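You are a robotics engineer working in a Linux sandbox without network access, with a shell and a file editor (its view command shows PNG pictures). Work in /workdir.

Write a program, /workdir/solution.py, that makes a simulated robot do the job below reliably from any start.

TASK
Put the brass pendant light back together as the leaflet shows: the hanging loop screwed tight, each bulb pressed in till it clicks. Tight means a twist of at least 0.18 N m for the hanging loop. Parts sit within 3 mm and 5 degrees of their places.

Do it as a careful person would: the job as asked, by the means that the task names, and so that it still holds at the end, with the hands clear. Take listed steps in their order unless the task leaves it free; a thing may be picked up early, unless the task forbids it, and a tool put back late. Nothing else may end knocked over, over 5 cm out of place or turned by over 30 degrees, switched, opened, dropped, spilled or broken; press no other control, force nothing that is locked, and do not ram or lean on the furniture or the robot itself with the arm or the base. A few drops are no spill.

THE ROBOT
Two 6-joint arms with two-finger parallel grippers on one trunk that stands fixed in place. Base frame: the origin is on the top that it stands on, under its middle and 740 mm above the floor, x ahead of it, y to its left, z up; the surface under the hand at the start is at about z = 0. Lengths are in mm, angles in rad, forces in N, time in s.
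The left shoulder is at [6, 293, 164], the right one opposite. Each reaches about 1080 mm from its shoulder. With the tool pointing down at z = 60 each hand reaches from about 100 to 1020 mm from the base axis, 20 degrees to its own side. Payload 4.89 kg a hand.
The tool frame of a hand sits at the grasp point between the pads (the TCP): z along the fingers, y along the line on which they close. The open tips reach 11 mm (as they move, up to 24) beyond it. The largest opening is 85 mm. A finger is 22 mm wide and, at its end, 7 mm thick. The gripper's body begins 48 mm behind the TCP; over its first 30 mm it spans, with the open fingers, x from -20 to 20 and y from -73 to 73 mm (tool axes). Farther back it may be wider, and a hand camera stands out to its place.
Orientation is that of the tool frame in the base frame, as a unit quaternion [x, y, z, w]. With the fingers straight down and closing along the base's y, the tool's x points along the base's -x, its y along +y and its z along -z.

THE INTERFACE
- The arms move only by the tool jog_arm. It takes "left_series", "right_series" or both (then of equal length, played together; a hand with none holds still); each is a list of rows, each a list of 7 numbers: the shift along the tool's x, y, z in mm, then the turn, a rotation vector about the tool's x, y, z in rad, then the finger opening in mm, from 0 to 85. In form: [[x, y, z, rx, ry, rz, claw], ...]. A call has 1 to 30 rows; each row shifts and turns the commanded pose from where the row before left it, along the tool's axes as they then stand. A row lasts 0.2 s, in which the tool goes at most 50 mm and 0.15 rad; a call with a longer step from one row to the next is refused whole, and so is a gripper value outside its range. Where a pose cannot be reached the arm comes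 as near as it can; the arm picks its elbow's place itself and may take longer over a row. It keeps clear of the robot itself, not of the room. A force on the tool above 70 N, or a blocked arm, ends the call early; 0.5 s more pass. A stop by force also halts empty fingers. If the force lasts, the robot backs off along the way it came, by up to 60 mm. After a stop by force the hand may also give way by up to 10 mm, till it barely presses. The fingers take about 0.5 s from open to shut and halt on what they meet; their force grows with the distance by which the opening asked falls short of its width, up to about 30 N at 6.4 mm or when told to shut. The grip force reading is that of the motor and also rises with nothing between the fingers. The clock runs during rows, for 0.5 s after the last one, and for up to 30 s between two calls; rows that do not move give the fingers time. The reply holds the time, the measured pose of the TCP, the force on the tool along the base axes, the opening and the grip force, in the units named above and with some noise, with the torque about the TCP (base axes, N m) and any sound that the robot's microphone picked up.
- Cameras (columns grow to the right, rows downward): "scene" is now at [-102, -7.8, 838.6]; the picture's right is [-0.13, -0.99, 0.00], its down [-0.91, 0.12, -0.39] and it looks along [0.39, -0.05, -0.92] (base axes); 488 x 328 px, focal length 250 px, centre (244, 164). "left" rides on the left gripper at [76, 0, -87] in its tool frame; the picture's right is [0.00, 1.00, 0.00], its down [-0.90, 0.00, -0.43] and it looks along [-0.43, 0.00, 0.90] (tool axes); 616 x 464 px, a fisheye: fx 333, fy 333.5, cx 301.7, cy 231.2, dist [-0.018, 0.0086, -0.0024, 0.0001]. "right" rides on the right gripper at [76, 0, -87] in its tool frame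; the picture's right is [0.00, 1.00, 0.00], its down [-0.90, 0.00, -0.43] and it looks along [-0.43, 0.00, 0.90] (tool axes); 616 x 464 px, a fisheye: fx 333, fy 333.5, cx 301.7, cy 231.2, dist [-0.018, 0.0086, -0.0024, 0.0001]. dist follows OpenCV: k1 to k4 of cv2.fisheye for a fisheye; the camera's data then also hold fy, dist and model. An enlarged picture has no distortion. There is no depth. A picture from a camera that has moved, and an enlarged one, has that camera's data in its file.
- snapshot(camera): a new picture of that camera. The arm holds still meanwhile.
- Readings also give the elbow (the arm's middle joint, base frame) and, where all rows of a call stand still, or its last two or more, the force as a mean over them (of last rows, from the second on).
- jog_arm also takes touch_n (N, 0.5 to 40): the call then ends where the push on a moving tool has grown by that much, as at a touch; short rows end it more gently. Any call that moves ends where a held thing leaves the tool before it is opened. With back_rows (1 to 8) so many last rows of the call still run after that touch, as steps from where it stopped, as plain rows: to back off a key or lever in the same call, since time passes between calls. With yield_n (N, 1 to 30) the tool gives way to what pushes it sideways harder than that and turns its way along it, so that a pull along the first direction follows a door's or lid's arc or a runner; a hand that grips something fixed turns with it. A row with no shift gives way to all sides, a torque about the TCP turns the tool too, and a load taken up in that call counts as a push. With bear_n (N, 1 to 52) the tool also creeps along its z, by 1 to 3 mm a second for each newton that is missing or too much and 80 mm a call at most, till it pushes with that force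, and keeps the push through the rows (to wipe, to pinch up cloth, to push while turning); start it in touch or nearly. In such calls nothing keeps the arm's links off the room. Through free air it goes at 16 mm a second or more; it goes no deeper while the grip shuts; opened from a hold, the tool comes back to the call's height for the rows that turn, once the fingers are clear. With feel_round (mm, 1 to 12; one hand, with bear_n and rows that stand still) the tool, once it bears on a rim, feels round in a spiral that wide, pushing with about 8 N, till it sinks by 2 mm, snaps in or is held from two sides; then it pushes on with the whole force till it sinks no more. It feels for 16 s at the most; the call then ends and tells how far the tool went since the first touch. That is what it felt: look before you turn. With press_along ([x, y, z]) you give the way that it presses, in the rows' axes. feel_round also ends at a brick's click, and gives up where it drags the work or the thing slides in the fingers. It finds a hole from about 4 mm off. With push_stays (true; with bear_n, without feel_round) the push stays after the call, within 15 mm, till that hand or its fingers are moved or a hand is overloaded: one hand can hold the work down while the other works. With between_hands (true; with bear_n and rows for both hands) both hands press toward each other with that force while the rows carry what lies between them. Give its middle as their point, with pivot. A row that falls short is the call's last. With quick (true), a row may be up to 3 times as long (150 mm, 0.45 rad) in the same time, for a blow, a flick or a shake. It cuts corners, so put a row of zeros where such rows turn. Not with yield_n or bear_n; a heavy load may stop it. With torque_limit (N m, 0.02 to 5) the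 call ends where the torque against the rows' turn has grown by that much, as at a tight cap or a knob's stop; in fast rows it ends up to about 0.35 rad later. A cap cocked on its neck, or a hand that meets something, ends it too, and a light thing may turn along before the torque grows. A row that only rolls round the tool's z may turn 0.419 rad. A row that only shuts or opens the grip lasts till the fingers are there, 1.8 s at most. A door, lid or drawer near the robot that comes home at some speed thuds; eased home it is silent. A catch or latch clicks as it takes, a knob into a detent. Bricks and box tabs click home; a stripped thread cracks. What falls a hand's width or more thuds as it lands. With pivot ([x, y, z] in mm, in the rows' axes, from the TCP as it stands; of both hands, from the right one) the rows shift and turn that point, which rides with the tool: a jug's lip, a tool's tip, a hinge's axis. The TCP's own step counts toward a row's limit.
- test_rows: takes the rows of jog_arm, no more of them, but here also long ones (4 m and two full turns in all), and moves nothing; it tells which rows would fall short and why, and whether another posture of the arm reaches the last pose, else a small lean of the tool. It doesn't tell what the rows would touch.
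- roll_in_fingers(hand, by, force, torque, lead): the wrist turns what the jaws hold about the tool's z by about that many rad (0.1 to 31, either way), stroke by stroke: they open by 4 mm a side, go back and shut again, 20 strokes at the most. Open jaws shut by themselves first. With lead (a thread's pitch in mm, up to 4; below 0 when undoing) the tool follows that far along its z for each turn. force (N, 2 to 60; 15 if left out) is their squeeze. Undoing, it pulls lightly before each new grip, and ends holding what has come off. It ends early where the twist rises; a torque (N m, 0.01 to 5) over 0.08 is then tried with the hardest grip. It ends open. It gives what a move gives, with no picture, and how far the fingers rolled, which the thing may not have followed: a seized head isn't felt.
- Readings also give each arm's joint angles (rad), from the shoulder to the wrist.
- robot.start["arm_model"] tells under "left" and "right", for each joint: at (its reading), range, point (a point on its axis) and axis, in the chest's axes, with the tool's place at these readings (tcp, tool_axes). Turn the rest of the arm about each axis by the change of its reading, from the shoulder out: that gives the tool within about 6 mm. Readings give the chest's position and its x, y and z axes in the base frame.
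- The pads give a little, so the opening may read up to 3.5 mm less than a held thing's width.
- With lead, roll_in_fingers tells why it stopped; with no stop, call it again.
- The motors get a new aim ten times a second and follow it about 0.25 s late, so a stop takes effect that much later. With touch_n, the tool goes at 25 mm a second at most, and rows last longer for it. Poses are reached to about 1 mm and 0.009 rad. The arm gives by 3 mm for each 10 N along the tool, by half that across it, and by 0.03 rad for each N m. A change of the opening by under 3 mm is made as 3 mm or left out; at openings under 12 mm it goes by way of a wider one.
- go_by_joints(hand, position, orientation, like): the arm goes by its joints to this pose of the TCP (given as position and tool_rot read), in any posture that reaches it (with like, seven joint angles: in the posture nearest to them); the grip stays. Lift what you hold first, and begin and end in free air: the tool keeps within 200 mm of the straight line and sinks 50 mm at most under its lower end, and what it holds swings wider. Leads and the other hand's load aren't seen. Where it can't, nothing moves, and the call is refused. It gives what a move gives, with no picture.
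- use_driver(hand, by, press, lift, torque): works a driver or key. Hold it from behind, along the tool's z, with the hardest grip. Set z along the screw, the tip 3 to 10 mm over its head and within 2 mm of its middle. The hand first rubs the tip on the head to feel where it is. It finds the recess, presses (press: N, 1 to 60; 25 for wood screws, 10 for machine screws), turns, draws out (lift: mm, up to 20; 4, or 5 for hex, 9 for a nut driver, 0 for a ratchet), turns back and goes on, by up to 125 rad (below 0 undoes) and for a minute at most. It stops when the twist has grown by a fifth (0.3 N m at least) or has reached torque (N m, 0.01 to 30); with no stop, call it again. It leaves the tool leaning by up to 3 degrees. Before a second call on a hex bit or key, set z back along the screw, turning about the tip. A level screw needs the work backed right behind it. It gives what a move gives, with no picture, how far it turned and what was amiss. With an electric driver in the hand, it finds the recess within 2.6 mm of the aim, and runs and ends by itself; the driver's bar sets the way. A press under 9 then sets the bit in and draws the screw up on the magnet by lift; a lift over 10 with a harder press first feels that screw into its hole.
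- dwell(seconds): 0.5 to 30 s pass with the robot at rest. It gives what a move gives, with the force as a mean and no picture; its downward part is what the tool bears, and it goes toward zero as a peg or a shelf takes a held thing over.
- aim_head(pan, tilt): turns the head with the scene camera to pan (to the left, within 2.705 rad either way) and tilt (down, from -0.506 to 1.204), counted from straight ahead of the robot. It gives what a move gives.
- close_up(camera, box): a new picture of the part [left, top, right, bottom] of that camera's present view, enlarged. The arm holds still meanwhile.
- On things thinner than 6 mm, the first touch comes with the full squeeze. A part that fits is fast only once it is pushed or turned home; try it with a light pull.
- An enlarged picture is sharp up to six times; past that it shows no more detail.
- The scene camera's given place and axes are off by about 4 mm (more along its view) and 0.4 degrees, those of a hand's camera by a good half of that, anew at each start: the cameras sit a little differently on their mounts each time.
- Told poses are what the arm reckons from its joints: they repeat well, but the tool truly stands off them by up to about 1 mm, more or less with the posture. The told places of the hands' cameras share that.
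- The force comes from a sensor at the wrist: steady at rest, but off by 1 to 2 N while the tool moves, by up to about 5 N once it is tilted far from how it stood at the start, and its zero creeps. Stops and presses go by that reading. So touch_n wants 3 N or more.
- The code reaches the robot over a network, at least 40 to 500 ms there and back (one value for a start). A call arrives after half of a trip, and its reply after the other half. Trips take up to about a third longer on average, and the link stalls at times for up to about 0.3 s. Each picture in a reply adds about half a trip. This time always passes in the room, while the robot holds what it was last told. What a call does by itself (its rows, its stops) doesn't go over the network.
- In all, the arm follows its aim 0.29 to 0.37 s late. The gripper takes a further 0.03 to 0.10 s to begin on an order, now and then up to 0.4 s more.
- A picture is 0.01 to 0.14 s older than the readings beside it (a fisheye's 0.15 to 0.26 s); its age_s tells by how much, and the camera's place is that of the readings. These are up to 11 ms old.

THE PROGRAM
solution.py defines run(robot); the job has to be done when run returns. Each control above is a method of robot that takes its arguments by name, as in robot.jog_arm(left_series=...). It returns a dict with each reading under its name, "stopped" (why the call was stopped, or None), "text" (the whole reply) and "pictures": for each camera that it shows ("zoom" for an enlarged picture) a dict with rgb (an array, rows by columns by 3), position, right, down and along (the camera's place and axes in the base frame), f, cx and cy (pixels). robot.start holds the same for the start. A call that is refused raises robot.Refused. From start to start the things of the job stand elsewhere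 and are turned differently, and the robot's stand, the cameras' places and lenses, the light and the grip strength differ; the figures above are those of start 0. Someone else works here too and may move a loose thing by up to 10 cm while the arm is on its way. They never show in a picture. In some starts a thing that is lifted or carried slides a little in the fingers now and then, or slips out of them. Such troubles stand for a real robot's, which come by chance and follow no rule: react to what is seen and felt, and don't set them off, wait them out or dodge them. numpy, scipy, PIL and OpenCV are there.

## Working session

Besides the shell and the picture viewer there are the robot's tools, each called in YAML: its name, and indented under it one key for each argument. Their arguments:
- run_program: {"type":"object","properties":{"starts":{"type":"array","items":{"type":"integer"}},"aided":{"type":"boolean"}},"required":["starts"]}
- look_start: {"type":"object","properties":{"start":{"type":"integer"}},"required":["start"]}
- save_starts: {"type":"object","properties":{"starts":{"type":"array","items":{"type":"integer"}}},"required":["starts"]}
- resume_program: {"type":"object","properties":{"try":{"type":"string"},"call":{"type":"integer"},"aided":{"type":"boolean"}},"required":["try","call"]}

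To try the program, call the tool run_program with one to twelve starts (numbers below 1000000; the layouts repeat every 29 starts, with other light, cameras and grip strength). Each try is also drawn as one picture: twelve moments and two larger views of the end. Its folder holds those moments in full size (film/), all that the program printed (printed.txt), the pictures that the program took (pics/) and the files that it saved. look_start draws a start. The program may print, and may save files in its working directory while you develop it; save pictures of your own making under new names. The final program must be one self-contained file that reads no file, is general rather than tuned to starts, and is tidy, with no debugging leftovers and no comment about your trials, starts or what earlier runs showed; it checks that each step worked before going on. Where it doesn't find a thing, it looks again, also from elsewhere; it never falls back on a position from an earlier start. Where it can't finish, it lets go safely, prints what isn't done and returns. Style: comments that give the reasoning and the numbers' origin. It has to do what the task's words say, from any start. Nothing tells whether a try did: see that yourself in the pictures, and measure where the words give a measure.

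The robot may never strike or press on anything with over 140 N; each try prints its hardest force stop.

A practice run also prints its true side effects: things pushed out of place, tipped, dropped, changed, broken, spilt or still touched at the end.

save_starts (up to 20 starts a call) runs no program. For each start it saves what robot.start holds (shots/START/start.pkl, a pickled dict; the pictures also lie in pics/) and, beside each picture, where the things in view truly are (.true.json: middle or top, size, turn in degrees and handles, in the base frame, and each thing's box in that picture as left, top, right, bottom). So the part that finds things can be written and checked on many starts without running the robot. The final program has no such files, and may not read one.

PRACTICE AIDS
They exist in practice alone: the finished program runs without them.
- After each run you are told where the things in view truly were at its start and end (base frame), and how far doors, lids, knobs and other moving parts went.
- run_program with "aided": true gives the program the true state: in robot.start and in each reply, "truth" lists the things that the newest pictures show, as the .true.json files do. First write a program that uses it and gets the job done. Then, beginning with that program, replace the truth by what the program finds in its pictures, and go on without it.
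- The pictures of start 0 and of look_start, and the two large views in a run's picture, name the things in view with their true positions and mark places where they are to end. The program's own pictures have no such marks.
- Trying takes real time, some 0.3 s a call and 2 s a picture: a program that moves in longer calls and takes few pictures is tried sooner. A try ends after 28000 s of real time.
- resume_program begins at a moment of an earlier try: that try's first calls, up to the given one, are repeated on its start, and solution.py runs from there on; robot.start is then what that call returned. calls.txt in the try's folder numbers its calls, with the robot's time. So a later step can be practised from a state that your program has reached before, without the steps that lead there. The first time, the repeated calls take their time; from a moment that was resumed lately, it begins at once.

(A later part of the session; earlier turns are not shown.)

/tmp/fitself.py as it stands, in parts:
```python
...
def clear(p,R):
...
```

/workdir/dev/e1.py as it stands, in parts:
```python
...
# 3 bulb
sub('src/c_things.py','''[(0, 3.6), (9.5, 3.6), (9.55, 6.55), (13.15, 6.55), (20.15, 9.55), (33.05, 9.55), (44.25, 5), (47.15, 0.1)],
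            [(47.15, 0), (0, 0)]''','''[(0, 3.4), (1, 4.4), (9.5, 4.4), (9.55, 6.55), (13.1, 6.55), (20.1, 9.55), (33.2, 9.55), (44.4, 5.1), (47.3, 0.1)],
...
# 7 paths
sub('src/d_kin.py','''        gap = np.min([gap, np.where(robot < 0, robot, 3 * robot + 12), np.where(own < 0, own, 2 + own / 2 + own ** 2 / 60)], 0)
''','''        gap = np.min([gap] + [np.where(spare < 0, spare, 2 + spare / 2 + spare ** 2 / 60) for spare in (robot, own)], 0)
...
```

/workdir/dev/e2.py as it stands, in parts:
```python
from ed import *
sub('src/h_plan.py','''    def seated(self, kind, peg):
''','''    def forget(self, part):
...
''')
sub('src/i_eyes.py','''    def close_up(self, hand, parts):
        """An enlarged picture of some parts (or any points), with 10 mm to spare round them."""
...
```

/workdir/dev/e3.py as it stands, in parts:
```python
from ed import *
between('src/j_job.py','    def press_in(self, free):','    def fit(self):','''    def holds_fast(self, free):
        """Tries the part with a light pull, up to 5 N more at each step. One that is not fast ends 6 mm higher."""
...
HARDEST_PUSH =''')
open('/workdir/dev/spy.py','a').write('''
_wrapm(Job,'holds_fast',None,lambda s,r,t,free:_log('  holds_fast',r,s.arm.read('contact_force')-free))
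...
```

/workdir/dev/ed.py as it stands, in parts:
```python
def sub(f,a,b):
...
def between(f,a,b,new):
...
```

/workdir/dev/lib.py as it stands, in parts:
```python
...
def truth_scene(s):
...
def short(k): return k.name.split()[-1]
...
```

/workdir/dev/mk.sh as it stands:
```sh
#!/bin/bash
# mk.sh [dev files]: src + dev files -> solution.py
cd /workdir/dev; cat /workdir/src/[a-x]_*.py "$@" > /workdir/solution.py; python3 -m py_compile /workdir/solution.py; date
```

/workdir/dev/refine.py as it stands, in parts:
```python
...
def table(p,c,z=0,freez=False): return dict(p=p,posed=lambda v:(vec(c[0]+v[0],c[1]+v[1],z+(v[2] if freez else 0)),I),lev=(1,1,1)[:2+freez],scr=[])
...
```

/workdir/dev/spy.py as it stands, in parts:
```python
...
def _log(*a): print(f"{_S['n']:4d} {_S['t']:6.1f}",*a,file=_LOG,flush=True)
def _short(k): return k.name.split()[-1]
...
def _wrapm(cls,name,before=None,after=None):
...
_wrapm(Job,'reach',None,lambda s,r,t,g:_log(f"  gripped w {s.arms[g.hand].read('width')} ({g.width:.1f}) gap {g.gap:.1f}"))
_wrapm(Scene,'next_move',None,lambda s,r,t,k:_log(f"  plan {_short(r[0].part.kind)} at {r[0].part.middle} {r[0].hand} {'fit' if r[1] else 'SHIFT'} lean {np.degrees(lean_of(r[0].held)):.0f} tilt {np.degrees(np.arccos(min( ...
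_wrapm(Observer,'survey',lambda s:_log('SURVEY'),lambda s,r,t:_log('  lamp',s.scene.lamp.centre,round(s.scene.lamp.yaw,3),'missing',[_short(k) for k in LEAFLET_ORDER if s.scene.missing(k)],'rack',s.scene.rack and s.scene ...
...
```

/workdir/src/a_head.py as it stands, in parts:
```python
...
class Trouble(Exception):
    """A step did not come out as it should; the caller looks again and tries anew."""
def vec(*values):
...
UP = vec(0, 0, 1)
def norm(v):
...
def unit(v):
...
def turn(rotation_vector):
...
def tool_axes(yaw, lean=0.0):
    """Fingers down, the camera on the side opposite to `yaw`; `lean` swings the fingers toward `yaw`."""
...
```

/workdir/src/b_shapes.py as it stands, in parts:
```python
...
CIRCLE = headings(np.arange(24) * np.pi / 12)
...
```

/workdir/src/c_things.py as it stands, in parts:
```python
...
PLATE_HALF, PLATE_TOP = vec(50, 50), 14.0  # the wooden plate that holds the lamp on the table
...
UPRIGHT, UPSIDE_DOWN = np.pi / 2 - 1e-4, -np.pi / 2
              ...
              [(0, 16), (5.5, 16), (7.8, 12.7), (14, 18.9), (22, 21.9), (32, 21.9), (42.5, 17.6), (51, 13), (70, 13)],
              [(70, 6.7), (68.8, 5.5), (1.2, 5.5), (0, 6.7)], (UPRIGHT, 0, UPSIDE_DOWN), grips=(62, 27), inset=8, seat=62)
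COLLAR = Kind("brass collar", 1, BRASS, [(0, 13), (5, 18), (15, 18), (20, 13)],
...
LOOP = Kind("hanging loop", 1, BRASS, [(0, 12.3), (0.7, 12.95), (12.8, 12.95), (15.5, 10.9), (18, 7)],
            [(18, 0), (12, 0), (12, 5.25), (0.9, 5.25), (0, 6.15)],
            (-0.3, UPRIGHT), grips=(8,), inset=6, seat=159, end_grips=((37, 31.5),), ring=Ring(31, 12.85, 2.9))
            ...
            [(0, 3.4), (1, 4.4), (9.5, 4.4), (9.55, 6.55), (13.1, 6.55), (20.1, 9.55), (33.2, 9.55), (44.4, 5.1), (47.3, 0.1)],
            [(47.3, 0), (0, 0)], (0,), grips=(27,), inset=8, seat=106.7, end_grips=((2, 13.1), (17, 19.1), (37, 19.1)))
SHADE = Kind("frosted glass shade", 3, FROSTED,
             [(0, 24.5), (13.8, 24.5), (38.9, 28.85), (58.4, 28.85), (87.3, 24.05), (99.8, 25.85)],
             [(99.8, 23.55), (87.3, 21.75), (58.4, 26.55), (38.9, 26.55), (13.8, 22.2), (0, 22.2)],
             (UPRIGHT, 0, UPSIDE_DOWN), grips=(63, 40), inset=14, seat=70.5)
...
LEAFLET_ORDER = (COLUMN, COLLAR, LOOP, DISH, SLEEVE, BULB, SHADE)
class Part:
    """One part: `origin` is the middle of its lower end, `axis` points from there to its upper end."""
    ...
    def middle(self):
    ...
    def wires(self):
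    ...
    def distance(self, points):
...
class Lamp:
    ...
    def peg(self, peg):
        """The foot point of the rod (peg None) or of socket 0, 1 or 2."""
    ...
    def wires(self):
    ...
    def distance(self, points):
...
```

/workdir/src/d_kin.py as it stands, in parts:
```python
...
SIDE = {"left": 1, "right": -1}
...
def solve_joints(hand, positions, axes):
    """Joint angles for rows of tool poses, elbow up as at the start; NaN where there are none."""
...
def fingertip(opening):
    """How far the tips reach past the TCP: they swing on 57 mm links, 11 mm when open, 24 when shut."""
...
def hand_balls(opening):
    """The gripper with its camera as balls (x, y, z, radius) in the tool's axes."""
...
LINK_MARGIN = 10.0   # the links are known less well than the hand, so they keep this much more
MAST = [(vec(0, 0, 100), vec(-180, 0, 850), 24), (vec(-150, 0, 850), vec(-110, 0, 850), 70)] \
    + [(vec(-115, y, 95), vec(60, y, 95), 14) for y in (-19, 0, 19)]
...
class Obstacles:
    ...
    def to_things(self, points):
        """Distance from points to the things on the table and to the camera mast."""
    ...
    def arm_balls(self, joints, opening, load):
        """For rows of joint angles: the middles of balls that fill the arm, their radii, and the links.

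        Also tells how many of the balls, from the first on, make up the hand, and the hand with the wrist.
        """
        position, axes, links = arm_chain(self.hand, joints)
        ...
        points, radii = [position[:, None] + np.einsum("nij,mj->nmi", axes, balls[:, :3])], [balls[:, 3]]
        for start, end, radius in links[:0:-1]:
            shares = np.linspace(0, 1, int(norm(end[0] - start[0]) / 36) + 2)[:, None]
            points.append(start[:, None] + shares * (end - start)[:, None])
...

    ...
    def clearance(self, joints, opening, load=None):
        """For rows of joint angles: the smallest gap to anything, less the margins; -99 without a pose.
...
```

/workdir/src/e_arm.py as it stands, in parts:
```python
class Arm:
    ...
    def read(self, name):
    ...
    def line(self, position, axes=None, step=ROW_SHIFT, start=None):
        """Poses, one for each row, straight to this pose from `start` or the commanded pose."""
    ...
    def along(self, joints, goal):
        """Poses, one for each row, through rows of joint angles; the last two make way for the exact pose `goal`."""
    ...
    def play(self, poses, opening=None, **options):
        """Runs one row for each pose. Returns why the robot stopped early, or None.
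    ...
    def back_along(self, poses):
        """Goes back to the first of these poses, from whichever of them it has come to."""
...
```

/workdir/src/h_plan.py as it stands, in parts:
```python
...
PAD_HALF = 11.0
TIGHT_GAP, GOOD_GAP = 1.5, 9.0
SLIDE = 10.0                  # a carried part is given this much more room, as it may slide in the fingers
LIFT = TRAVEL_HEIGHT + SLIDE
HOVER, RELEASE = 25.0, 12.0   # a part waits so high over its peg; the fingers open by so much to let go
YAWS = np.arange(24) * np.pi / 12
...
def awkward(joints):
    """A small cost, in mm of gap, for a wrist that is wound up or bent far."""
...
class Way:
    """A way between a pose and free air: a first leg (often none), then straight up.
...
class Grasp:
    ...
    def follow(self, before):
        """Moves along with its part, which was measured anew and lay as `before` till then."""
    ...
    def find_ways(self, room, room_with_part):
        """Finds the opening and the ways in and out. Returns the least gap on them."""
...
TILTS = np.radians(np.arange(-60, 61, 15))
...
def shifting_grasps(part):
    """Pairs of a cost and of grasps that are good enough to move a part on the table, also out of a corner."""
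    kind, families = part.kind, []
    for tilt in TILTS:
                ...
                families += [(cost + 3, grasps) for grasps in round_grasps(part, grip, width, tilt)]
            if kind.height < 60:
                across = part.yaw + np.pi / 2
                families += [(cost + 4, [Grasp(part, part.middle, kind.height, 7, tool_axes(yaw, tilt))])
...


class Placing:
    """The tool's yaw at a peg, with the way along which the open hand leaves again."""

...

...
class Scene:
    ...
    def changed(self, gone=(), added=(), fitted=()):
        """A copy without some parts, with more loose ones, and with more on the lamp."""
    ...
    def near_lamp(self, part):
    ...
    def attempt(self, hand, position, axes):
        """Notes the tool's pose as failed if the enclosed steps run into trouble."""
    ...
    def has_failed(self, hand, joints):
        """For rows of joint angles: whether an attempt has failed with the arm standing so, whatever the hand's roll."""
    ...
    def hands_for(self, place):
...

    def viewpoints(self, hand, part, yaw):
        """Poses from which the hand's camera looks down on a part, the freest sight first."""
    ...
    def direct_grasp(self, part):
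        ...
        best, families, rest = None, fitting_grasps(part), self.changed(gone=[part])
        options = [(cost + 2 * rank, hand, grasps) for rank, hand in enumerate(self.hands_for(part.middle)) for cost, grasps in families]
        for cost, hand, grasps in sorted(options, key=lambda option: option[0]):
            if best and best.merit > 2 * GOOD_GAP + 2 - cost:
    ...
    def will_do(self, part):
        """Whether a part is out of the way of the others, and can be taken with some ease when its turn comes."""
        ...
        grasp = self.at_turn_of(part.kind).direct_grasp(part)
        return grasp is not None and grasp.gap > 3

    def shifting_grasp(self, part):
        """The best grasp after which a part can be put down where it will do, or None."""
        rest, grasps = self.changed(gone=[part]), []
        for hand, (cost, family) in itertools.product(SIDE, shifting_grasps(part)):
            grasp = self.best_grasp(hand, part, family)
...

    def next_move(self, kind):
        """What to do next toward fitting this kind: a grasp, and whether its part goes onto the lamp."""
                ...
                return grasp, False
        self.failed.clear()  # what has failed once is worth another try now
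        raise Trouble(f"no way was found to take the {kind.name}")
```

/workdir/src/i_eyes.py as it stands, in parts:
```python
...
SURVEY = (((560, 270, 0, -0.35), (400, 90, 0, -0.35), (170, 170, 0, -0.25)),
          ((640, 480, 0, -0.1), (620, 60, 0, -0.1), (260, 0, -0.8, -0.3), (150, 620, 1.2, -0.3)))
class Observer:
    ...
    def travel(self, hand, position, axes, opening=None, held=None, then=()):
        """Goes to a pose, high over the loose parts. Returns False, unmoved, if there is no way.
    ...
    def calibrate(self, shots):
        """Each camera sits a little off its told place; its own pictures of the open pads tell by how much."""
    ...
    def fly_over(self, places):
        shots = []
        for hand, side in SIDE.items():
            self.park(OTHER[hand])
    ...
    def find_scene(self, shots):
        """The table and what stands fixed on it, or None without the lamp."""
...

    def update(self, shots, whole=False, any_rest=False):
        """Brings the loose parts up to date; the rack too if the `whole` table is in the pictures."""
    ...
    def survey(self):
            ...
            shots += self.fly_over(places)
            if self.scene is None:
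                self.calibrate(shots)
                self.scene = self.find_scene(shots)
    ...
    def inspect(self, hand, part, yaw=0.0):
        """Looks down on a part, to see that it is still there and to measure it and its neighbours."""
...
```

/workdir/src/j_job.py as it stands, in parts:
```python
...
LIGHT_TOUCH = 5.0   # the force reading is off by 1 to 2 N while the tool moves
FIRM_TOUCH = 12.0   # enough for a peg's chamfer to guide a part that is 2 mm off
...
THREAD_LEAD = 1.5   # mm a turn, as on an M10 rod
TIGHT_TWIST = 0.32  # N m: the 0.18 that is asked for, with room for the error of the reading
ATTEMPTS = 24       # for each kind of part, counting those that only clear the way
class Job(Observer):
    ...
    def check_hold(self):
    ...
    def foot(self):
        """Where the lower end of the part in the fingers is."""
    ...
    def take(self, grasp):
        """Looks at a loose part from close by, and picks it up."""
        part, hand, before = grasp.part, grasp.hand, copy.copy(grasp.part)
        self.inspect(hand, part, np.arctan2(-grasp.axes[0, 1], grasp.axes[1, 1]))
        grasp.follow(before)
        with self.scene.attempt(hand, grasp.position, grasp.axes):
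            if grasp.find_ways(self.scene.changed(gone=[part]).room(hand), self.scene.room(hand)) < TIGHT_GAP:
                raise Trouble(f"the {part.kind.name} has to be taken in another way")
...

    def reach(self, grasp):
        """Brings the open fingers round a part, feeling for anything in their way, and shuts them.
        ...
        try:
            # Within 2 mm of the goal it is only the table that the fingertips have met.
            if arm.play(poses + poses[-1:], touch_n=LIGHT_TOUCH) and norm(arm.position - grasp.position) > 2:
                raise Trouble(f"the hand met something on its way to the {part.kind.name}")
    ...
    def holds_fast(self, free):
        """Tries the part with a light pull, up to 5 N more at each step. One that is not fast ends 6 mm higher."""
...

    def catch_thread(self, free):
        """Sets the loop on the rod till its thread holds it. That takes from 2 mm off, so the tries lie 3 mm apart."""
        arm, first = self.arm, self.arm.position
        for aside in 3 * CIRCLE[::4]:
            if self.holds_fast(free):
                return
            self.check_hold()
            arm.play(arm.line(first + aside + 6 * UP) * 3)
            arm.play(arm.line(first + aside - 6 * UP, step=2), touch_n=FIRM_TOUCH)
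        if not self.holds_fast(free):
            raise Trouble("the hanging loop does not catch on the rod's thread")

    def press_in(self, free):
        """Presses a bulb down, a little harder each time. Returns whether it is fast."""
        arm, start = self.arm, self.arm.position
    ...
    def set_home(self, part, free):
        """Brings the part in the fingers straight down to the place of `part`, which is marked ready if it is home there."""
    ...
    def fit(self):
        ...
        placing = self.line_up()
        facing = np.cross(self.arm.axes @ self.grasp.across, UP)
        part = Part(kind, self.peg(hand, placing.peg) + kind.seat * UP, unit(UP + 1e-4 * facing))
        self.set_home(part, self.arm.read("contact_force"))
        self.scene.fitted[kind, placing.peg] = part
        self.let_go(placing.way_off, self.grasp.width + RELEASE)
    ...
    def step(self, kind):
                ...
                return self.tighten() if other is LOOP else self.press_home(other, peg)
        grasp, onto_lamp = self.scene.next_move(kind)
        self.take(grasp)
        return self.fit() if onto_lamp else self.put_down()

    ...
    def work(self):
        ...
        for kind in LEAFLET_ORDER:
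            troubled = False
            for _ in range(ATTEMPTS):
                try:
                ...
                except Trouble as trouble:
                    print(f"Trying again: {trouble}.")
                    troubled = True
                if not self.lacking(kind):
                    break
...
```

View /tmp/m.png

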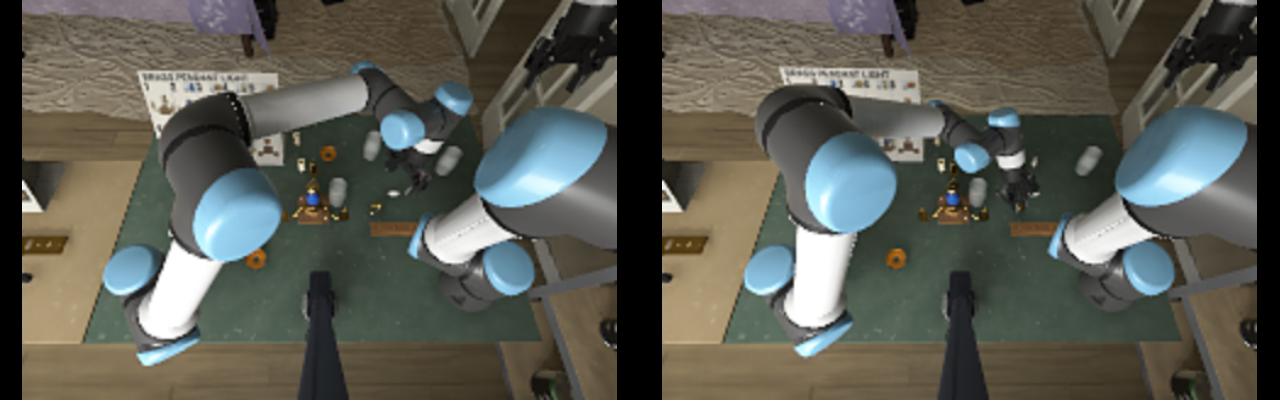

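```bash
cd /workdir/dev; cat > q1.py <<'E'
from lib import *
for s,h,pos,yaw,lean in ((11,'right',(309,-114.4,161.1),60,-107.3),(15,'right',(312.3,-17.7,165.2),45,-92),(49,'right',(259.1,-45.9,161.5),None,None),(52,'left',(304.5,35.8,160.5),255,107.1)):
    sc=truth_scene(s); 
    if yaw is None:
        os.system("grep -m1 -B2 'lined up peg None yaw.*' /dev/null; sed -n '/plan loop/,$p' /workdir/runs/027_start49/log.txt | grep -m3 'plan\\|lined\\|held' | cut -c1-150"); continue
    axes=tool_axes(np.radians(yaw),np.radians(lean)); q=solve_joints(h,vec(*pos),axes); print(s,q,sc.leaflet.edge)
    room=sc.room(h); pts,rad,links,nh,nw=room.arm_balls(q,26,None)
    for nm,t in [('leaflet',sc.leaflet)]+[(short(p.kind),p) for p in sc.loose if p.kind in(SHADE,)]:
        g=(t.distance(pts[0])-rad)[nh:]; i=g.argmin(); print('  ',nm,g[i].round(1),pts[0,nh+i],rad[nh+i])
    for l in links[3:]: print('      ',l[0][0],l[1][0],l[2])
E
python3 q1.py; grep "^ *[0-9]* .*leant" -h /workdir/runs/027_start49/log.txt | head -1 | cut -c1-400; grep -n -i "leaflet" /workdir/runs/027_start49/printed.txt /workdir/runs/021_start11/printed.txt | head -3
```

```text
 109  192.3   plan loop at [ 467.1 -168.1    9.2] right fit lean 107 tilt 0 w 26 gap 6.9 merit 15.6 (1s)
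 127  235.3    held loop moved [0. 0. 0.] lean 107.1 (0.0) share 0.52 true-est [0.3 0.7 0.2] tilt 0 yaw -151.0
 128  240.5   lined up peg None yaw 120 gap 5.6 miss [0.1 0. ]
11 [[0.73 0.9  1.34 0.35 1.87 0.1 ]] [502.5 170.    0. ]
   leaflet 10.6 [545.73  -3.12 184.16] 41.0
   shade 34.0 [  34.67 -391.67  164.  ] 61.0
   shade 34.0 [  34.67 -391.67  164.  ] 61.0
   shade 34.0 [  34.67 -391.67  164.  ] 61.0
       [ 301.61 -190.55  428.01] [208.29 -86.19 428.01] 60
       [ 303.61 -192.79  428.01] [532.4   11.79 184.16] 42
       [545.73  -3.12 184.16] [447.75 106.46 184.16] 41
       [451.23 109.58 198.41] [424.53  85.7   89.14] 41
       [431.69  98.1   84.67] [372.01  -5.26 121.85] 40
15 [[0.75 0.94 1.04 0.38 1.61 0.  ]] [483.63 243.95   0.  ]
   leaflet 5.0 [585.61  47.69 256.69] 41.0
   shade 34.0 [  34.22 -392.08  164.  ] 61.0
   shade 34.0 [  34.22 -392.08  164.  ] 61.0
   shade 34.0 [  34.22 -392.08  164.  ] 61.0
       [ 306.03 -179.18  413.4 ] [211.05 -76.33 413.4 ] 60
       [ 308.07 -181.39  413.4 ] [572.04  62.38 256.69] 42
       [585.61  47.69 256.69] [485.88 155.69 256.69] 41
       [486.27 156.04 271.68] [483.32 153.32 156.75] 41
       [493.92 163.92 156.23] [405.58  75.58 160.59] 40
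52 [[0.09 0.65 2.11 0.13 0.34 2.11]] [463.56 300.63   0.  ]
   leaflet 22.4 [463.64 398.2  138.74] 41.0
   shade 34.0 [ 56.73 382.14 164.  ] 61.0
   shade 34.0 [ 56.73 382.14 164.  ] 61.0
   shade 34.0 [ 56.73 382.14 164.  ] 61.0
       [315.5  387.9  502.25] [303.46 248.42 502.25] 60
       [315.76 390.89 502.25] [461.92 378.27 138.74] 42
       [463.64 398.2  138.74] [450.99 251.74 138.74] 41
       [463.99 250.62 146.15] [364.37 259.22  89.34] 41
       [368.08 273.07  84.93] [337.15 157.67 121.69] 40
 135  252.6       jog_ r {'touch_n': 12.0} at [262.5 -45.4 162.4] F [ 2.  -5.8  2.7] w 26.0 | stopped in row 6 (right hand): TOUCH; the  ['the right forearm leant on something, up to 6 N']sed: couldn't flush stdout: Broken pipe
```

```bash
cd /workdir/dev; cp -r /workdir/src /tmp/src_bak5; cat > e7.py <<'E'
from ed import *
# things
sub('src/c_things.py',"end_grips=((2, 13.1), (17, 19.1), (37, 19.1)))","end_grips=((17, 19.1), (37, 19.1)))")
sub('src/c_things.py',"(UPRIGHT, 0, UPSIDE_DOWN), grips=(62, 27), inset=8, seat=62)","(UPRIGHT, -0.23, UPSIDE_DOWN),\n              grips=(62, 27), inset=8, seat=62)")
# the forearm's end
sub('src/d_kin.py',"""        for start, end, radius in links[:0:-1]:
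""","""        for start, end, radius in links[:0:-1] + [(links[4][1], links[4][1], FOREARM_END)]:
""")
sub('src/d_kin.py',"MAST = [","FOREARM_END = 66.0   # the corners of its housing reach so far from the first wrist joint\nMAST = [")
# plans
sub('src/h_plan.py',"TIGHT_GAP, GOOD_GAP = 1.5, 9.0\n","TIGHT_GAP, GOOD_GAP = 1.5, 9.0\nFAIR_MERIT = 8.0              # merits add up the gaps of a plan, less its costs; the best reach 23\nSTROKE = 45.0                 # a push by this much gives an open finger room all round\n")
sub('src/h_plan.py',"            if kind.height < 60:\n","            if kind.height < 60 and kind is not LOOP:  # by both ends; the loop's low ring would slip from under a pad\n")
sub('src/h_plan.py','''class Placing:
''','''class Push:
    """The tool's pose with the shut fingertips 4 mm behind a part, and the `stroke` that sweeps it along.

    height: that of the fingertips over the table. `bite` tells how squarely they will meet the part.
    """

    def __init__(self, part, stroke, axes, height):
        self.part, self.stroke, self.axes, self.opening = part, stroke, axes, 0.0
        balls = hand_balls(0)[hand_balls(0)[:, 2] > -15]
        points = balls[:, :3] @ axes.T
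        aim = part.origin + part.kind.grips[-1] * part.axis - fingertip(0) * axes[:, 2]
        aim[2] = height - (points[:, 2] - balls[:, 3]).min()
        places = aim - np.outer(np.arange(80, -1, -2), unit(stroke))
        gaps = (part.distance((places[:, None] + points).reshape(-1, 3)).reshape(len(places), -1) - balls[:, 3]).min(1)
        self.position, self.bite = places[max(np.argmax(gaps < 4) - 1, 0)], -gaps.min()


class Placing:
''')
sub('src/h_plan.py','''    def viewpoints(self, hand, part, yaw):''','''    def hands_over(self, part):
        """The hands that can look down on a loose part, the handier one first."""
        return [hand for hand in self.hands_for(part.middle) if self.viewpoints(hand, part, 0)]

    def viewpoints(self, hand, part, yaw):''')
sub('src/h_plan.py',"""        options = [(cost + 2 * rank, hand, grasps) for rank, hand in enumerate(self.hands_for(part.middle)) for cost, grasps in families]
""","""        options = [(cost + 2 * rank, hand, grasps) for rank, hand in enumerate(self.hands_over(part)) for cost, grasps in families]
""")
sub('src/h_plan.py',"        return grasp is not None and grasp.gap > 3\n","        return grasp is not None and grasp.gap > 3 and grasp.merit > FAIR_MERIT\n")
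sub('src/h_plan.py',"itertools.product(SIDE, shifting_grasps(part))","itertools.product(self.hands_over(part), shifting_grasps(part))")
between('src/h_plan.py',"    def next_move(self, kind):","        self.failed.clear()  # what has failed",'''    def open_strokes(self, part):
        """Pairs of a merit and a stroke along which a part can slide to where it has more room."""
        things, balls, strokes = self.changed(gone=[part]).room("left"), part.balls(), []

        def space(place):
            return min(things.to_things(place * (1, 1, 0) + np.outer((5, 30, 60, 100), UP)).min(), 55)

        for stroke in STROKE * CIRCLE:
            gaps = [(things.to_things(balls[:, :3] + share * stroke) - balls[:, 3]).min() for share in np.linspace(0, 1, 10)]
            gain, end = space(part.middle + stroke) - space(part.middle), (part.middle + stroke)[:2]
            # It may touch its neighbour where it lies; then it shall come no nearer.
            if gain > 8 and min(gaps) > min(gaps[0] - 0.5, 3) and (end > self.table[0] + 70).all() and (end < self.table[1] - 70).all():
                rolling = 0 if part.standing or part.kind is LOOP else abs(np.cross(part.axis, unit(stroke))[2])
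                strokes.append((gain / 4 - 4 * rolling, stroke))
        return strokes

    def best_push(self, part):
        """The best push for a part that the fingers cannot get round, or None."""
        options = []
        for (merit, stroke), quarter, tilt, height in itertools.product(
                self.open_strokes(part), range(4), TILTS[1:-1], (2, PLATE_TOP + 2.5)):
            push = Push(part, stroke, tool_axes(np.arctan2(stroke[1], stroke[0]) + quarter * np.pi / 2, tilt), height)
            if push.bite > 6:
                options.append((merit - 2 * abs(tilt) - height / 5, push))
        ranked = []
        for hand in self.hands_over(part):
            room = self.changed(gone=[part]).room(hand)
            for merit, push in options:
                joints = solve_joints(hand, np.linspace(push.position, push.position + push.stroke, 7), push.axes)
                gap = room.clearance(joints, 0).min()
                if gap >= TIGHT_GAP and not self.has_failed(hand, joints[0])[0]:
                    ranked.append((merit + min(gap, GOOD_GAP) - awkward(joints[0]), hand, push))
        for _, hand, push in sorted(ranked, key=lambda option: -option[0])[:20]:
            push.hand, push.way_in = hand, Way(self.room(hand), push.position, push.axes, 0)
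            if push.way_in.gap >= TIGHT_GAP:
                return push
        return None

    def next_move(self, kind):
        """What to do next toward fitting this kind: a grasp or a push, and whether its part goes onto the lamp."""
        # What lies close to the lamp gets harder to reach with each part that is fitted, so it is moved early.
        for part in self.loose:
            if part.kind is not kind and not part.ready and self.near_lamp(part):
                part.ready = self.will_do(part)
                move = None if part.ready else self.shifting_grasp(part) or self.best_push(part)
                if move:
                    return move, False
        parts = [part for part in self.loose if part.kind is kind]
        if not parts:
            raise Trouble(f"a {kind.name} was not found")
        grasps = [grasp for grasp in map(self.direct_grasp, parts) if grasp]
        if grasps:
            best = max(grasps, key=lambda grasp: grasp.merit + 5 * self.near_lamp(grasp.part))
            detour = self.shifting_grasp(best.part) if best.merit < FAIR_MERIT else None
            return (detour, False) if detour and detour.merit > best.merit else (best, True)

        def away(other):
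            return min(other.distance(part.middle[None])[0] for part in parts)

        neighbours = sorted((other for other in self.loose if other not in parts and away(other) < 80), key=away)
        for plan, part in itertools.product((self.shifting_grasp, self.best_push), parts + neighbours):
            move = plan(part)
            if move:
                return move, False
''')
# eyes
sub('src/i_eyes.py',"def update(self, shots, whole=False, any_rest=False):","def update(self, shots, whole=False, any_rest=True):")
between('src/i_eyes.py',"        shots = []\n        for places in SURVEY:","        if self.scene is None:\n            raise Trouble(\"the lamp was not found\")",'''        # At first the parts are taken to rest in their usual way, unless some are not found so.
        shots, passes = [], (True,) if self.scene else (False, True)
        for places in SURVEY:
            shots += self.fly_over(places)
            if self.scene is None:
                self.calibrate(shots)
                self.scene = self.find_scene(shots)
            for any_rest in passes if self.scene else ():
                self.update(shots, whole=True, any_rest=any_rest)
                if not any(map(self.scene.missing, LEAFLET_ORDER)):
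                    return
''')
# job
between('src/j_job.py',"        part, hand, before = grasp.part, grasp.hand, copy.copy(grasp.part)","            if grasp.find_ways(",'''        part, hand, before = grasp.part, grasp.hand, copy.copy(grasp.part)
        with self.scene.attempt(hand, grasp.position, grasp.axes):
            self.inspect(hand, part, np.arctan2(-grasp.axes[0, 1], grasp.axes[1, 1]))
            grasp.follow(before)
''')
between('src/j_job.py',"    def reach(self, grasp):","        try:\n            # Within 2 mm",'''    def approach(self, move):
        """Brings the hand over the place of a grasp or a push. Returns the poses that lead down to it."""
        arm, (leg, top) = self.arms[move.hand], move.position + np.array(move.way_in.corners)
        poses = arm.line(leg, step=5, start=(top, move.axes))
        poses += arm.line(move.position, step=4, start=poses[-1])
        if not self.travel(move.hand, top, move.axes, move.opening, then=poses):
            raise Trouble(f"the hand cannot get to the {move.part.kind.name} in this way")
        return poses

    def push(self, push):
        """Sweeps a part out of its corner with the shut fingers, and looks where it has come to rest."""
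        arm, part, before = self.arms[push.hand], push.part, copy.copy(push.part)
        with self.scene.attempt(push.hand, push.position, push.axes):
            self.inspect(push.hand, part)
            if norm(part.wires() - before.wires()).max() > 2:
                return  # the plan is made anew for where it truly lies
            poses = self.approach(push)
            poses += arm.line(push.position + push.stroke, step=4, start=poses[-1])
            arm.play(poses + poses[-1:], touch_n=LIGHT_TOUCH)
            part.origin = part.origin + unit(push.stroke) * max((arm.position - push.position) @ unit(push.stroke) - 4, 0)
            arm.back_along(poses)
            with contextlib.suppress(Trouble):
                self.inspect(push.hand, part)
            if any(norm(other.middle - before.middle) < 8 for other in self.scene.loose):
                raise Trouble(f"the {part.kind.name} did not move when it was pushed")

    def reach(self, grasp):
        """Brings the open fingers round a part, feeling for anything in their way, and shuts them.

        Returns the force reading in free air.
        """
        self.grasp, part = grasp, grasp.part
        arm, poses = self.arm, self.approach(grasp)
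        free = arm.read("contact_force")
''')
between('src/j_job.py',"    def catch_thread(self, free):","    def press_in(",'''    def catch_thread(self, free):
        """Presses the loop on the rod with a small turn, which starts its thread if it is within 2 mm of the middle."""
        arm, first, axes, spin = self.arm, self.arm.position, self.arm.axes, turn(-THREAD_START * UP)
        for aside in (None, *(3 * CIRCLE[::4])):
            if aside is not None:
                arm.play(arm.line(first + aside + 6 * UP, axes) * 3)
                arm.play(arm.line(first + aside - 6 * UP, step=2), touch_n=FIRM_TOUCH)
            arm.play([(self.foot() + spin @ (arm.position - self.foot()) - 1.5 * UP, spin @ axes)] * 4)
            if self.holds_fast(free):
                return
            self.check_hold()
        raise Trouble("the hanging loop does not catch on the rod's thread")

''')
sub('src/j_job.py',"TIGHT_TWIST =","THREAD_START = 0.08  # rad; small enough for a hand that leans far to follow\nTIGHT_TWIST =")
sub('src/j_job.py',"""        facing = np.cross(self.arm.axes @ self.grasp.across, UP)
        part = Part(kind, self.peg(hand, placing.peg) + kind.seat * UP, unit(UP + 1e-4 * facing))
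        self.set_home(part, self.arm.read("contact_force"))
""","""        part = Part(kind, self.peg(hand, placing.peg) + kind.seat * UP)
        self.set_home(part, self.arm.read("contact_force"))
        part.axis = unit(UP + 1e-4 * np.cross(self.arm.axes @ self.grasp.across, UP))
""")
sub('src/j_job.py',"""        grasp, onto_lamp = self.scene.next_move(kind)
        self.take(grasp)
""","""        move, onto_lamp = self.scene.next_move(kind)
        if isinstance(move, Push):
            return self.push(move)
        self.take(move)
""")
sub('src/j_job.py',"""                    print(f"Trying again: {trouble}.")
                    troubled = True
""","""                    if str(trouble) not in told:
                        print(f"Trying again: {trouble}.")
                    troubled, told = True, told | {str(trouble)}
""")
sub('src/j_job.py',"            troubled = False\n            for _ in range(ATTEMPTS)","            troubled, told = False, set()\n            for _ in range(ATTEMPTS)")
# dev
sub('dev/spy.py',"""_wrapm(Scene,'next_move',None,lambda s,r,t,k:_log(f""","""_wrapm(Scene,'next_move',None,lambda s,r,t,k:_log(f"  plan PUSH {_short(r[0].part.kind)} at {r[0].part.middle} {r[0].hand} from {r[0].position} by {r[0].stroke} z {r[0].axes[:,2]} bite {r[0].bite:.1f} gap {r[0].way_in.gap:.1f} ({t:.0f}s)") if isinstance(r[0],Push) else _log(f""")
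sub('dev/p1.py',"                if on:\n","""                if isinstance(g,Push):
                    q=Part(p.kind,p.origin+g.stroke*.9,p.axis); sc=rest.changed(added=[q]); o.append(f"[{short(kind)}>PUSH {short(p.kind)} {g.hand[0]} {g.stroke[:2].round()} z{g.position[2]:.0f} t{np.degrees(np.arccos(-g.axes[2,2])):.0f} g{g.way_in.gap:.1f} b{g.bite:.0f}]")
                elif on:
""")
E
cat ed.py; python3 e7.py && cat par.sh && time ./par.sh p1.py 10 14 1 23
```

```text
def sub(f,a,b):
    f='/workdir/'+f; s=open(f).read(); assert s.count(a)==1,(f,a,s.count(a)); open(f,'w').write(s.replace(a,b))
def between(f,a,b,new):
    f='/workdir/'+f; s=open(f).read(); assert s.count(a)==1,(f,a,s.count(a)); i=s.index(a); j=s.index(b,i) if b else len(s); open(f,'w').write(s[:i]+new+s[j:])
#!/bin/bash
# par.sh script args...: splits the args over two processes
s=$1; shift; a=(); b=(); i=0; for x in "$@"; do if ((i++%2)); then b+=($x); else a+=($x); fi; done
cd /workdir/dev; timeout 560 python3 $s ${a[@]} > /tmp/o1 2>&1 & timeout 560 python3 $s ${b[@]} > /tmp/o2 2>&1; wait; cat /tmp/o1 /tmp/o2
10 [column>PUSH loop r [-39. -22.] z42 t15 g2.5 b7] loop:r-92m19g7p7 75s
1 [column>loop r w26 t30 g2.7 by263] loop:r107m15g7p6 bulb:r45m11g2p9 32s
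14 [column>bulb l w19 t30 g6.6 by162] [column>loop l w26 t33 g5.6 by209] loop:l-92m19g7p7 42s
23 loop:r62m20g7p7 27s
real	1m48.713s
user	2m56.625s
sys	0m0.363s
```

```bash
cd /workdir/dev; ./mk.sh spy.py; (timeout 560 python3 p1.py 7 11 15 20 0 2 3 4 5 6 > /tmp/o3 2>&1 &) ; timeout 560 python3 p1.py 8 9 12 13 16 17 18 19 21 22; sleep 20; cat /tmp/o3
```

```text
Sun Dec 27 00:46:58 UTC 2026
8 loop:r-77m19g7p7 bulb:r-90m14g7p9 20s
9 loop:r77m18g7p7 34s
12 [column>shade l w58 t0 g6.8 by174] loop:r-92m15g6p7 bulb:r-105m13g3p8 30s
13 [column>sleeve l w24 t30 g3.5 by307] [column>bulb l w19 t23 g4.4 by366] loop:r-107m14g6p4 45s
16 [column>shade l w58 t0 g4.7 by149] [column>bulb r w47 t15 g2.9 by296] loop:r107m17g7p6 33s
17 loop:r107m18g7p6 22s
18 [column>shade r w58 t0 g4.6 by220] loop:r62m19g7p7 26s
19 [column>sleeve l w24 t0 g5.0 by223] [column>bulb r w19 t23 g6.3 by237] loop:r-77m20g7p7 33s
21 [column>bulb r w19 t34 g3.2 by352] loop:r62m19g7p7 34s
22 [column>bulb l w19 t9 g5.0 by197] [loop>loop r w26 t22 g6.0 by319] loop:r62m20g7p7 45s
7 [column>bulb r w19 t15 g5.0 by275] loop:r-92m16g6p7 31s
11 [column>bulb r w19 t34 g2.3 by301] loop:r-107m18g7p6 28s
15 [column>shade l w58 t0 g4.7 by125] [column>dish r w6 t0 g2.5 by333] [column>bulb r w19 t30 g6.9 by411] loop:r-107m18g7p6 [bulb>bulb r w47 t45 g6.9 by180] 43s
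20 [column>bulb l w19 t23 g2.6 by182] loop:r-107m16g6p6 45s
0 loop:r-107m16g7p5 dish:r-30m14g3p17 [bulb>bulb r w19 t30 g6.9 by107] 51s
2 loop:r-107m15g7p6 31s
3 [column>shade l w58 t0 g4.8 by125] loop:r62m20g7p7 23s
4 [column>bulb l w19 t30 g6.5 by192] [column>bulb r w19 t17 g6.5 by294] loop:r77m19g7p7 33s
5 loop:r107m15g6p6 dish:l-30m15g7p3 36s
```

run_program:
  starts: [39,43,59,33,36,54]
  aided: true

```text
start 39: the program ran to its end; ended at 1084 s after 406 calls; force stops 1, the hardest at 73 N; side effects: none; picture: runs/029_start39/film.png
truly, at the start (base frame, mm): amber glass dish middle [307.0, 74.0, 7.0], turned -10.0 degrees; candle sleeve middle [308.0, 175.0, 22.0], turned 33.0 degrees; frosted glass shade middle [351.0, -108.0, 50.0], turned 24.0 degrees; amber glass dish middle [395.0, 406.0, 7.0], turned 74.0 degrees; candle sleeve middle [392.0, 2.0, 22.0], turned -161.0 degrees; frosted glass shade middle [552.0, -383.0, 50.0], turned 174.0 degrees; amber glass dish middle [333.0, 307.0, 7.0], turned -162.0 degrees; candle sleeve middle [194.0, 208.0, 22.0], turned -20.0 degrees; frosted glass shade middle [587.0, -187.0, 50.0], turned -24.0 degrees; blue glass column middle [118.0, 4.0, 35.0], turned -117.0 degrees; brass collar middle [137.0, 182.0, 10.0], turned -51.0 degrees; candle bulb middle [478.0, -59.0, 10.0], turned -98.0 degrees; candle bulb middle [224.0, 124.0, 10.0], turned -83.0 degrees; candle bulb middle [497.0, -237.0, 10.0], turned -152.0 degrees; hanging loop middle [233.0, -27.0, 9.0], turned 1.0 degrees; leaflet middle [599.0, 270.0, 133.0], turned -90.0 degrees
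truly, at the end (base frame, mm): amber glass dish middle [248.0, 61.0, 73.0], turned -100.0 degrees; candle sleeve middle [248.0, 61.0, 93.0], turned 2.0 degrees; frosted glass shade middle [404.0, -30.0, 121.0], turned -21.0 degrees; amber glass dish middle [405.0, -30.0, 73.0], turned -1.0 degrees; candle sleeve middle [405.0, -30.0, 93.0], turned 140.0 degrees; frosted glass shade middle [248.0, -121.0, 121.0], turned -141.0 degrees; amber glass dish middle [248.0, -121.0, 73.0], turned 139.0 degrees; candle sleeve middle [248.0, -121.0, 93.0], turned -65.0 degrees; frosted glass shade middle [248.0, 62.0, 121.0], turned 18.0 degrees; blue glass column middle [300.0, -30.0, 97.0], turned 123.0 degrees; brass collar middle [301.0, -30.0, 142.0], turned -124.0 degrees; candle bulb middle [405.0, -30.0, 131.0], turned -24.0 degrees; candle bulb middle [247.0, -121.0, 131.0], turned 122.0 degrees; candle bulb middle [248.0, 61.0, 131.0], turned 55.0 degrees; hanging loop middle [300.0, -30.0, 176.0], turned 126.0 degrees; leaflet middle [599.0, 270.0, 133.0], turned -90.0 degrees
Trying again: the right hand was stopped in row 7 (right hand): the force on the tool passed its limit at 73 N (the readings are from after the stop); the commanded pose is now the measured one.
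The pendant light is together again.

start 43: the program ran to its end; ended at 981 s after 427 calls; force stops 0; side effects: none; picture: runs/029_start43/film.png
truly, at the start (base frame, mm): amber glass dish middle [289.0, 210.0, 7.0], turned -3.0 degrees; candle sleeve middle [431.0, 210.0, 22.0], turned 40.0 degrees; frosted glass shade middle [413.0, -5.0, 50.0], turned -61.0 degrees; amber glass dish middle [159.0, 136.0, 7.0], turned -133.0 degrees; candle sleeve middle [486.0, 83.0, 22.0], turned 151.0 degrees; frosted glass shade middle [202.0, -340.0, 50.0], turned -164.0 degrees; amber glass dish middle [245.0, 333.0, 7.0], turned 108.0 degrees; candle sleeve middle [356.0, 525.0, 22.0], turned -69.0 degrees; frosted glass shade middle [576.0, -9.0, 50.0], turned 80.0 degrees; blue glass column middle [329.0, -6.0, 35.0], turned -97.0 degrees; brass collar middle [271.0, 431.0, 10.0], turned -13.0 degrees; candle bulb middle [155.0, 43.0, 10.0], turned 177.0 degrees; candle bulb middle [225.0, -66.0, 10.0], turned -60.0 degrees; candle bulb middle [408.0, -83.0, 10.0], turned -41.0 degrees; hanging loop middle [402.0, 92.0, 9.0], turned -80.0 degrees; leaflet middle [568.0, 409.0, 133.0], turned -88.0 degrees
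truly, at the end (base frame, mm): amber glass dish middle [247.0, -21.0, 73.0], turned -63.0 degrees; candle sleeve middle [248.0, -21.0, 93.0], turned 10.0 degrees; frosted glass shade middle [406.0, 69.0, 121.0], turned -46.0 degrees; amber glass dish middle [248.0, 161.0, 73.0], turned -118.0 degrees; candle sleeve middle [405.0, 70.0, 93.0], turned 151.0 degrees; frosted glass shade middle [247.0, -21.0, 121.0], turned 16.0 degrees; amber glass dish middle [406.0, 70.0, 73.0], turned 77.0 degrees; candle sleeve middle [248.0, 161.0, 93.0], turned -144.0 degrees; frosted glass shade middle [248.0, 161.0, 121.0], turned 80.0 degrees; blue glass column middle [301.0, 70.0, 97.0], turned -97.0 degrees; brass collar middle [301.0, 70.0, 142.0], turned -43.0 degrees; candle bulb middle [248.0, -21.0, 131.0], turned 137.0 degrees; candle bulb middle [248.0, 161.0, 131.0], turned -125.0 degrees; candle bulb middle [405.0, 70.0, 131.0], turned 23.0 degrees; hanging loop middle [300.0, 70.0, 176.0], turned 136.0 degrees; leaflet middle [568.0, 409.0, 133.0], turned -88.0 degrees
The pendant light is together again.

start 59: the program ran to its end; ended at 1458 s after 626 calls; force stops 0; side effects: none; picture: runs/029_start59/film.png
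truly, at the start (base frame, mm): amber glass dish middle [244.0, -140.0, 7.0], turned -117.0 degrees; candle sleeve middle [363.0, 50.0, 22.0], turned 178.0 degrees; frosted glass shade middle [499.0, -309.0, 50.0], turned -29.0 degrees; amber glass dish middle [253.0, 397.0, 7.0], turned 176.0 degrees; candle sleeve middle [363.0, -16.0, 22.0], turned 19.0 degrees; frosted glass shade middle [405.0, -195.0, 50.0], turned 22.0 degrees; amber glass dish middle [328.0, 224.0, 7.0], turned -9.0 degrees; candle sleeve middle [86.0, 81.0, 22.0], turned 144.0 degrees; frosted glass shade middle [218.0, -441.0, 50.0], turned 107.0 degrees; blue glass column middle [282.0, 132.0, 35.0], turned -157.0 degrees; brass collar middle [180.0, 55.0, 10.0], turned 32.0 degrees; candle bulb middle [199.0, 118.0, 10.0], turned -132.0 degrees; candle bulb middle [500.0, -229.0, 10.0], turned 172.0 degrees; hanging loop middle [283.0, 9.0, 9.0], turned -61.0 degrees; leaflet middle [492.0, 292.0, 133.0], turned -90.0 degrees
truly, at the end (base frame, mm): amber glass dish middle [148.0, -121.0, 73.0], turned -102.0 degrees; candle sleeve middle [305.0, -30.0, 93.0], turned 166.0 degrees; frosted glass shade middle [148.0, -121.0, 121.0], turned 22.0 degrees; amber glass dish middle [148.0, 61.0, 73.0], turned -102.0 degrees; candle sleeve middle [147.0, -121.0, 93.0], turned 47.0 degrees; frosted glass shade middle [301.0, -35.0, 124.0], turned 143.0 degrees; amber glass dish middle [305.0, -29.0, 73.0], turned -71.0 degrees; candle sleeve middle [148.0, 61.0, 93.0], turned 72.0 degrees; frosted glass shade middle [149.0, 61.0, 121.0], turned 166.0 degrees; blue glass column middle [200.0, -30.0, 97.0], turned 174.0 degrees; brass collar middle [201.0, -30.0, 142.0], turned 32.0 degrees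; candle bulb middle [148.0, -121.0, 131.0], turned 121.0 degrees; candle bulb middle [148.0, 61.0, 131.0], turned -112.0 degrees; candle bulb middle [305.0, -30.0, 131.0], turned 36.0 degrees; hanging loop middle [200.0, -30.0, 176.0], turned 10.0 degrees; leaflet middle [492.0, 292.0, 133.0], turned -90.0 degrees
Trying again: the amber glass dish is not between the fingers.
Trying again: the amber glass dish has been moved.
Trying again: the amber glass dish has to be taken in another way.
Trying again: the candle bulb has to be taken in another way.
Trying again: the hand cannot get to the candle bulb in this way.
Trying again: the right hand was stopped in row 4 (right hand): the held thing left the tool; the commanded pose is now the measured one.
Trying again: the frosted glass shade has to be taken in another way.
Trying again: the frosted glass shade does not go down onto its seat.
Trying again: the hand met something on its way to the frosted glass shade.
The pendant light is together again.

start 33: the program ran to its end; ended at 1163 s after 477 calls; force stops 0; side effects: none; picture: runs/029_start33/film.png
truly, at the start (base frame, mm): amber glass dish middle [373.0, 4.0, 7.0], turned 173.0 degrees; candle sleeve middle [425.0, -256.0, 22.0], turned -70.0 degrees; frosted glass shade middle [429.0, -415.0, 50.0], turned -73.0 degrees; amber glass dish middle [94.0, -78.0, 7.0], turned 118.0 degrees; candle sleeve middle [367.0, 114.0, 22.0], turned -58.0 degrees; frosted glass shade middle [175.0, -557.0, 50.0], turned 14.0 degrees; amber glass dish middle [169.0, 284.0, 7.0], turned 87.0 degrees; candle sleeve middle [263.0, 197.0, 22.0], turned 116.0 degrees; frosted glass shade middle [297.0, -292.0, 50.0], turned -91.0 degrees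; blue glass column middle [386.0, -99.0, 35.0], turned 123.0 degrees; brass collar middle [168.0, 141.0, 10.0], turned -136.0 degrees; candle bulb middle [209.0, -85.0, 10.0], turned -73.0 degrees; candle bulb middle [164.0, -264.0, 10.0], turned -180.0 degrees; candle bulb middle [454.0, -563.0, 10.0], turned 71.0 degrees; hanging loop middle [127.0, -160.0, 9.0], turned 80.0 degrees; leaflet middle [578.0, 174.0, 133.0], turned -93.0 degrees
truly, at the end (base frame, mm): amber glass dish middle [248.0, -39.0, 73.0], turned 177.0 degrees; candle sleeve middle [248.0, -39.0, 93.0], turned -24.0 degrees; frosted glass shade middle [249.0, -221.0, 121.0], turned -40.0 degrees; amber glass dish middle [405.0, -130.0, 73.0], turned -15.0 degrees; candle sleeve middle [248.0, -221.0, 93.0], turned -116.0 degrees; frosted glass shade middle [405.0, -130.0, 121.0], turned 58.0 degrees; amber glass dish middle [248.0, -221.0, 73.0], turned 102.0 degrees; candle sleeve middle [405.0, -130.0, 93.0], turned 86.0 degrees; frosted glass shade middle [247.0, -40.0, 121.0], turned -46.0 degrees; blue glass column middle [300.0, -130.0, 97.0], turned -147.0 degrees; brass collar middle [300.0, -130.0, 142.0], turned -150.0 degrees; candle bulb middle [405.0, -130.0, 131.0], turned -8.0 degrees; candle bulb middle [247.0, -39.0, 131.0], turned -139.0 degrees; candle bulb middle [247.0, -221.0, 131.0], turned 4.0 degrees; hanging loop middle [300.0, -130.0, 176.0], turned 50.0 degrees
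Trying again: the amber glass dish slipped out of the fingers.
Trying again: the candle sleeve is not between the fingers.
Trying again: the candle sleeve has been moved.
The pendant light is together again.

start 36: the program ran to its end; ended at 928 s after 404 calls; force stops 0; side effects: none; picture: runs/029_start36/film.png
truly, at the start (base frame, mm): amber glass dish middle [520.0, -32.0, 7.0], turned 82.0 degrees; candle sleeve middle [460.0, 63.0, 22.0], turned 73.0 degrees; frosted glass shade middle [334.0, -56.0, 50.0], turned -125.0 degrees; amber glass dish middle [135.0, 192.0, 7.0], turned -138.0 degrees; candle sleeve middle [576.0, 82.0, 22.0], turned -84.0 degrees; frosted glass shade middle [453.0, -431.0, 50.0], turned 142.0 degrees; amber glass dish middle [382.0, 243.0, 7.0], turned 118.0 degrees; candle sleeve middle [369.0, 423.0, 22.0], turned -75.0 degrees; frosted glass shade middle [518.0, -183.0, 50.0], turned 163.0 degrees; blue glass column middle [294.0, 188.0, 35.0], turned 19.0 degrees; brass collar middle [386.0, 145.0, 10.0], turned 111.0 degrees; candle bulb middle [233.0, 73.0, 10.0], turned -162.0 degrees; candle bulb middle [482.0, -267.0, 10.0], turned -21.0 degrees; candle bulb middle [355.0, -244.0, 10.0], turned 90.0 degrees; hanging loop middle [206.0, -39.0, 9.0], turned 30.0 degrees; leaflet middle [575.0, 336.0, 133.0], turned -91.0 degrees
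truly, at the end (base frame, mm): amber glass dish middle [247.0, -71.0, 73.0], turned 96.0 degrees; candle sleeve middle [405.0, 20.0, 93.0], turned 28.0 degrees; frosted glass shade middle [247.0, -72.0, 121.0], turned -50.0 degrees; amber glass dish middle [406.0, 20.0, 73.0], turned -123.0 degrees; candle sleeve middle [247.0, 111.0, 93.0], turned -173.0 degrees; frosted glass shade middle [405.0, 20.0, 121.0], turned -158.0 degrees; amber glass dish middle [248.0, 111.0, 73.0], turned 103.0 degrees; candle sleeve middle [247.0, -71.0, 93.0], turned -165.0 degrees; frosted glass shade middle [248.0, 112.0, 121.0], turned -152.0 degrees; blue glass column middle [300.0, 20.0, 97.0], turned -11.0 degrees; brass collar middle [300.0, 20.0, 142.0], turned 79.0 degrees; candle bulb middle [248.0, -71.0, 131.0], turned 163.0 degrees; candle bulb middle [248.0, 111.0, 131.0], turned 56.0 degrees; candle bulb middle [405.0, 20.0, 131.0], turned -117.0 degrees; hanging loop middle [300.0, 20.0, 176.0], turned 40.0 degrees; leaflet middle [575.0, 336.0, 133.0], turned -91.0 degrees
The pendant light is together again.

start 54: the program ran to its end; ended at 1018 s after 453 calls; force stops 0; side effects: none; picture: runs/029_start54/film.png
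truly, at the start (base frame, mm): amber glass dish middle [205.0, -72.0, 7.0], turned 114.0 degrees; candle sleeve middle [208.0, 428.0, 22.0], turned -64.0 degrees; frosted glass shade middle [477.0, -144.0, 50.0], turned 133.0 degrees; amber glass dish middle [27.0, 263.0, 7.0], turned -101.0 degrees; candle sleeve middle [246.0, 197.0, 22.0], turned 156.0 degrees; frosted glass shade middle [456.0, -257.0, 50.0], turned -5.0 degrees; amber glass dish middle [287.0, 375.0, 7.0], turned -147.0 degrees; candle sleeve middle [337.0, 234.0, 22.0], turned -130.0 degrees; frosted glass shade middle [356.0, -283.0, 50.0], turned 1.0 degrees; blue glass column middle [378.0, 42.0, 35.0], turned -103.0 degrees; brass collar middle [329.0, 147.0, 10.0], turned -158.0 degrees; candle bulb middle [144.0, -329.0, 10.0], turned -50.0 degrees; candle bulb middle [390.0, -149.0, 10.0], turned -48.0 degrees; candle bulb middle [256.0, -179.0, 10.0], turned 6.0 degrees; hanging loop middle [102.0, -166.0, 9.0], turned 132.0 degrees; leaflet middle [542.0, 314.0, 133.0], turned -90.0 degrees
truly, at the end (base frame, mm): amber glass dish middle [248.0, -121.0, 73.0], turned 144.0 degrees; candle sleeve middle [405.0, -30.0, 93.0], turned -79.0 degrees; frosted glass shade middle [248.0, -120.0, 121.0], turned 148.0 degrees; amber glass dish middle [248.0, 61.0, 73.0], turned 49.0 degrees; candle sleeve middle [248.0, -121.0, 93.0], turned 126.0 degrees; frosted glass shade middle [248.0, 62.0, 121.0], turned 55.0 degrees; amber glass dish middle [405.0, -30.0, 73.0], turned 135.0 degrees; candle sleeve middle [248.0, 61.0, 93.0], turned -159.0 degrees; frosted glass shade middle [406.0, -30.0, 121.0], turned 35.0 degrees; blue glass column middle [300.0, -30.0, 97.0], turned -118.0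 degrees; brass collar middle [300.0, -30.0, 142.0], turned 174.0 degrees; candle bulb middle [247.0, -121.0, 131.0], turned -65.0 degrees; candle bulb middle [248.0, 61.0, 131.0], turned -116.0 degrees; candle bulb middle [405.0, -30.0, 131.0], turned -161.0 degrees; hanging loop middle [300.0, -30.0, 176.0], turned -71.0 degrees; leaflet middle [542.0, 314.0, 133.0], turned -90.0 degrees
Trying again: the hand cannot get to the candle bulb in this way.
The pendant light is together again.
```

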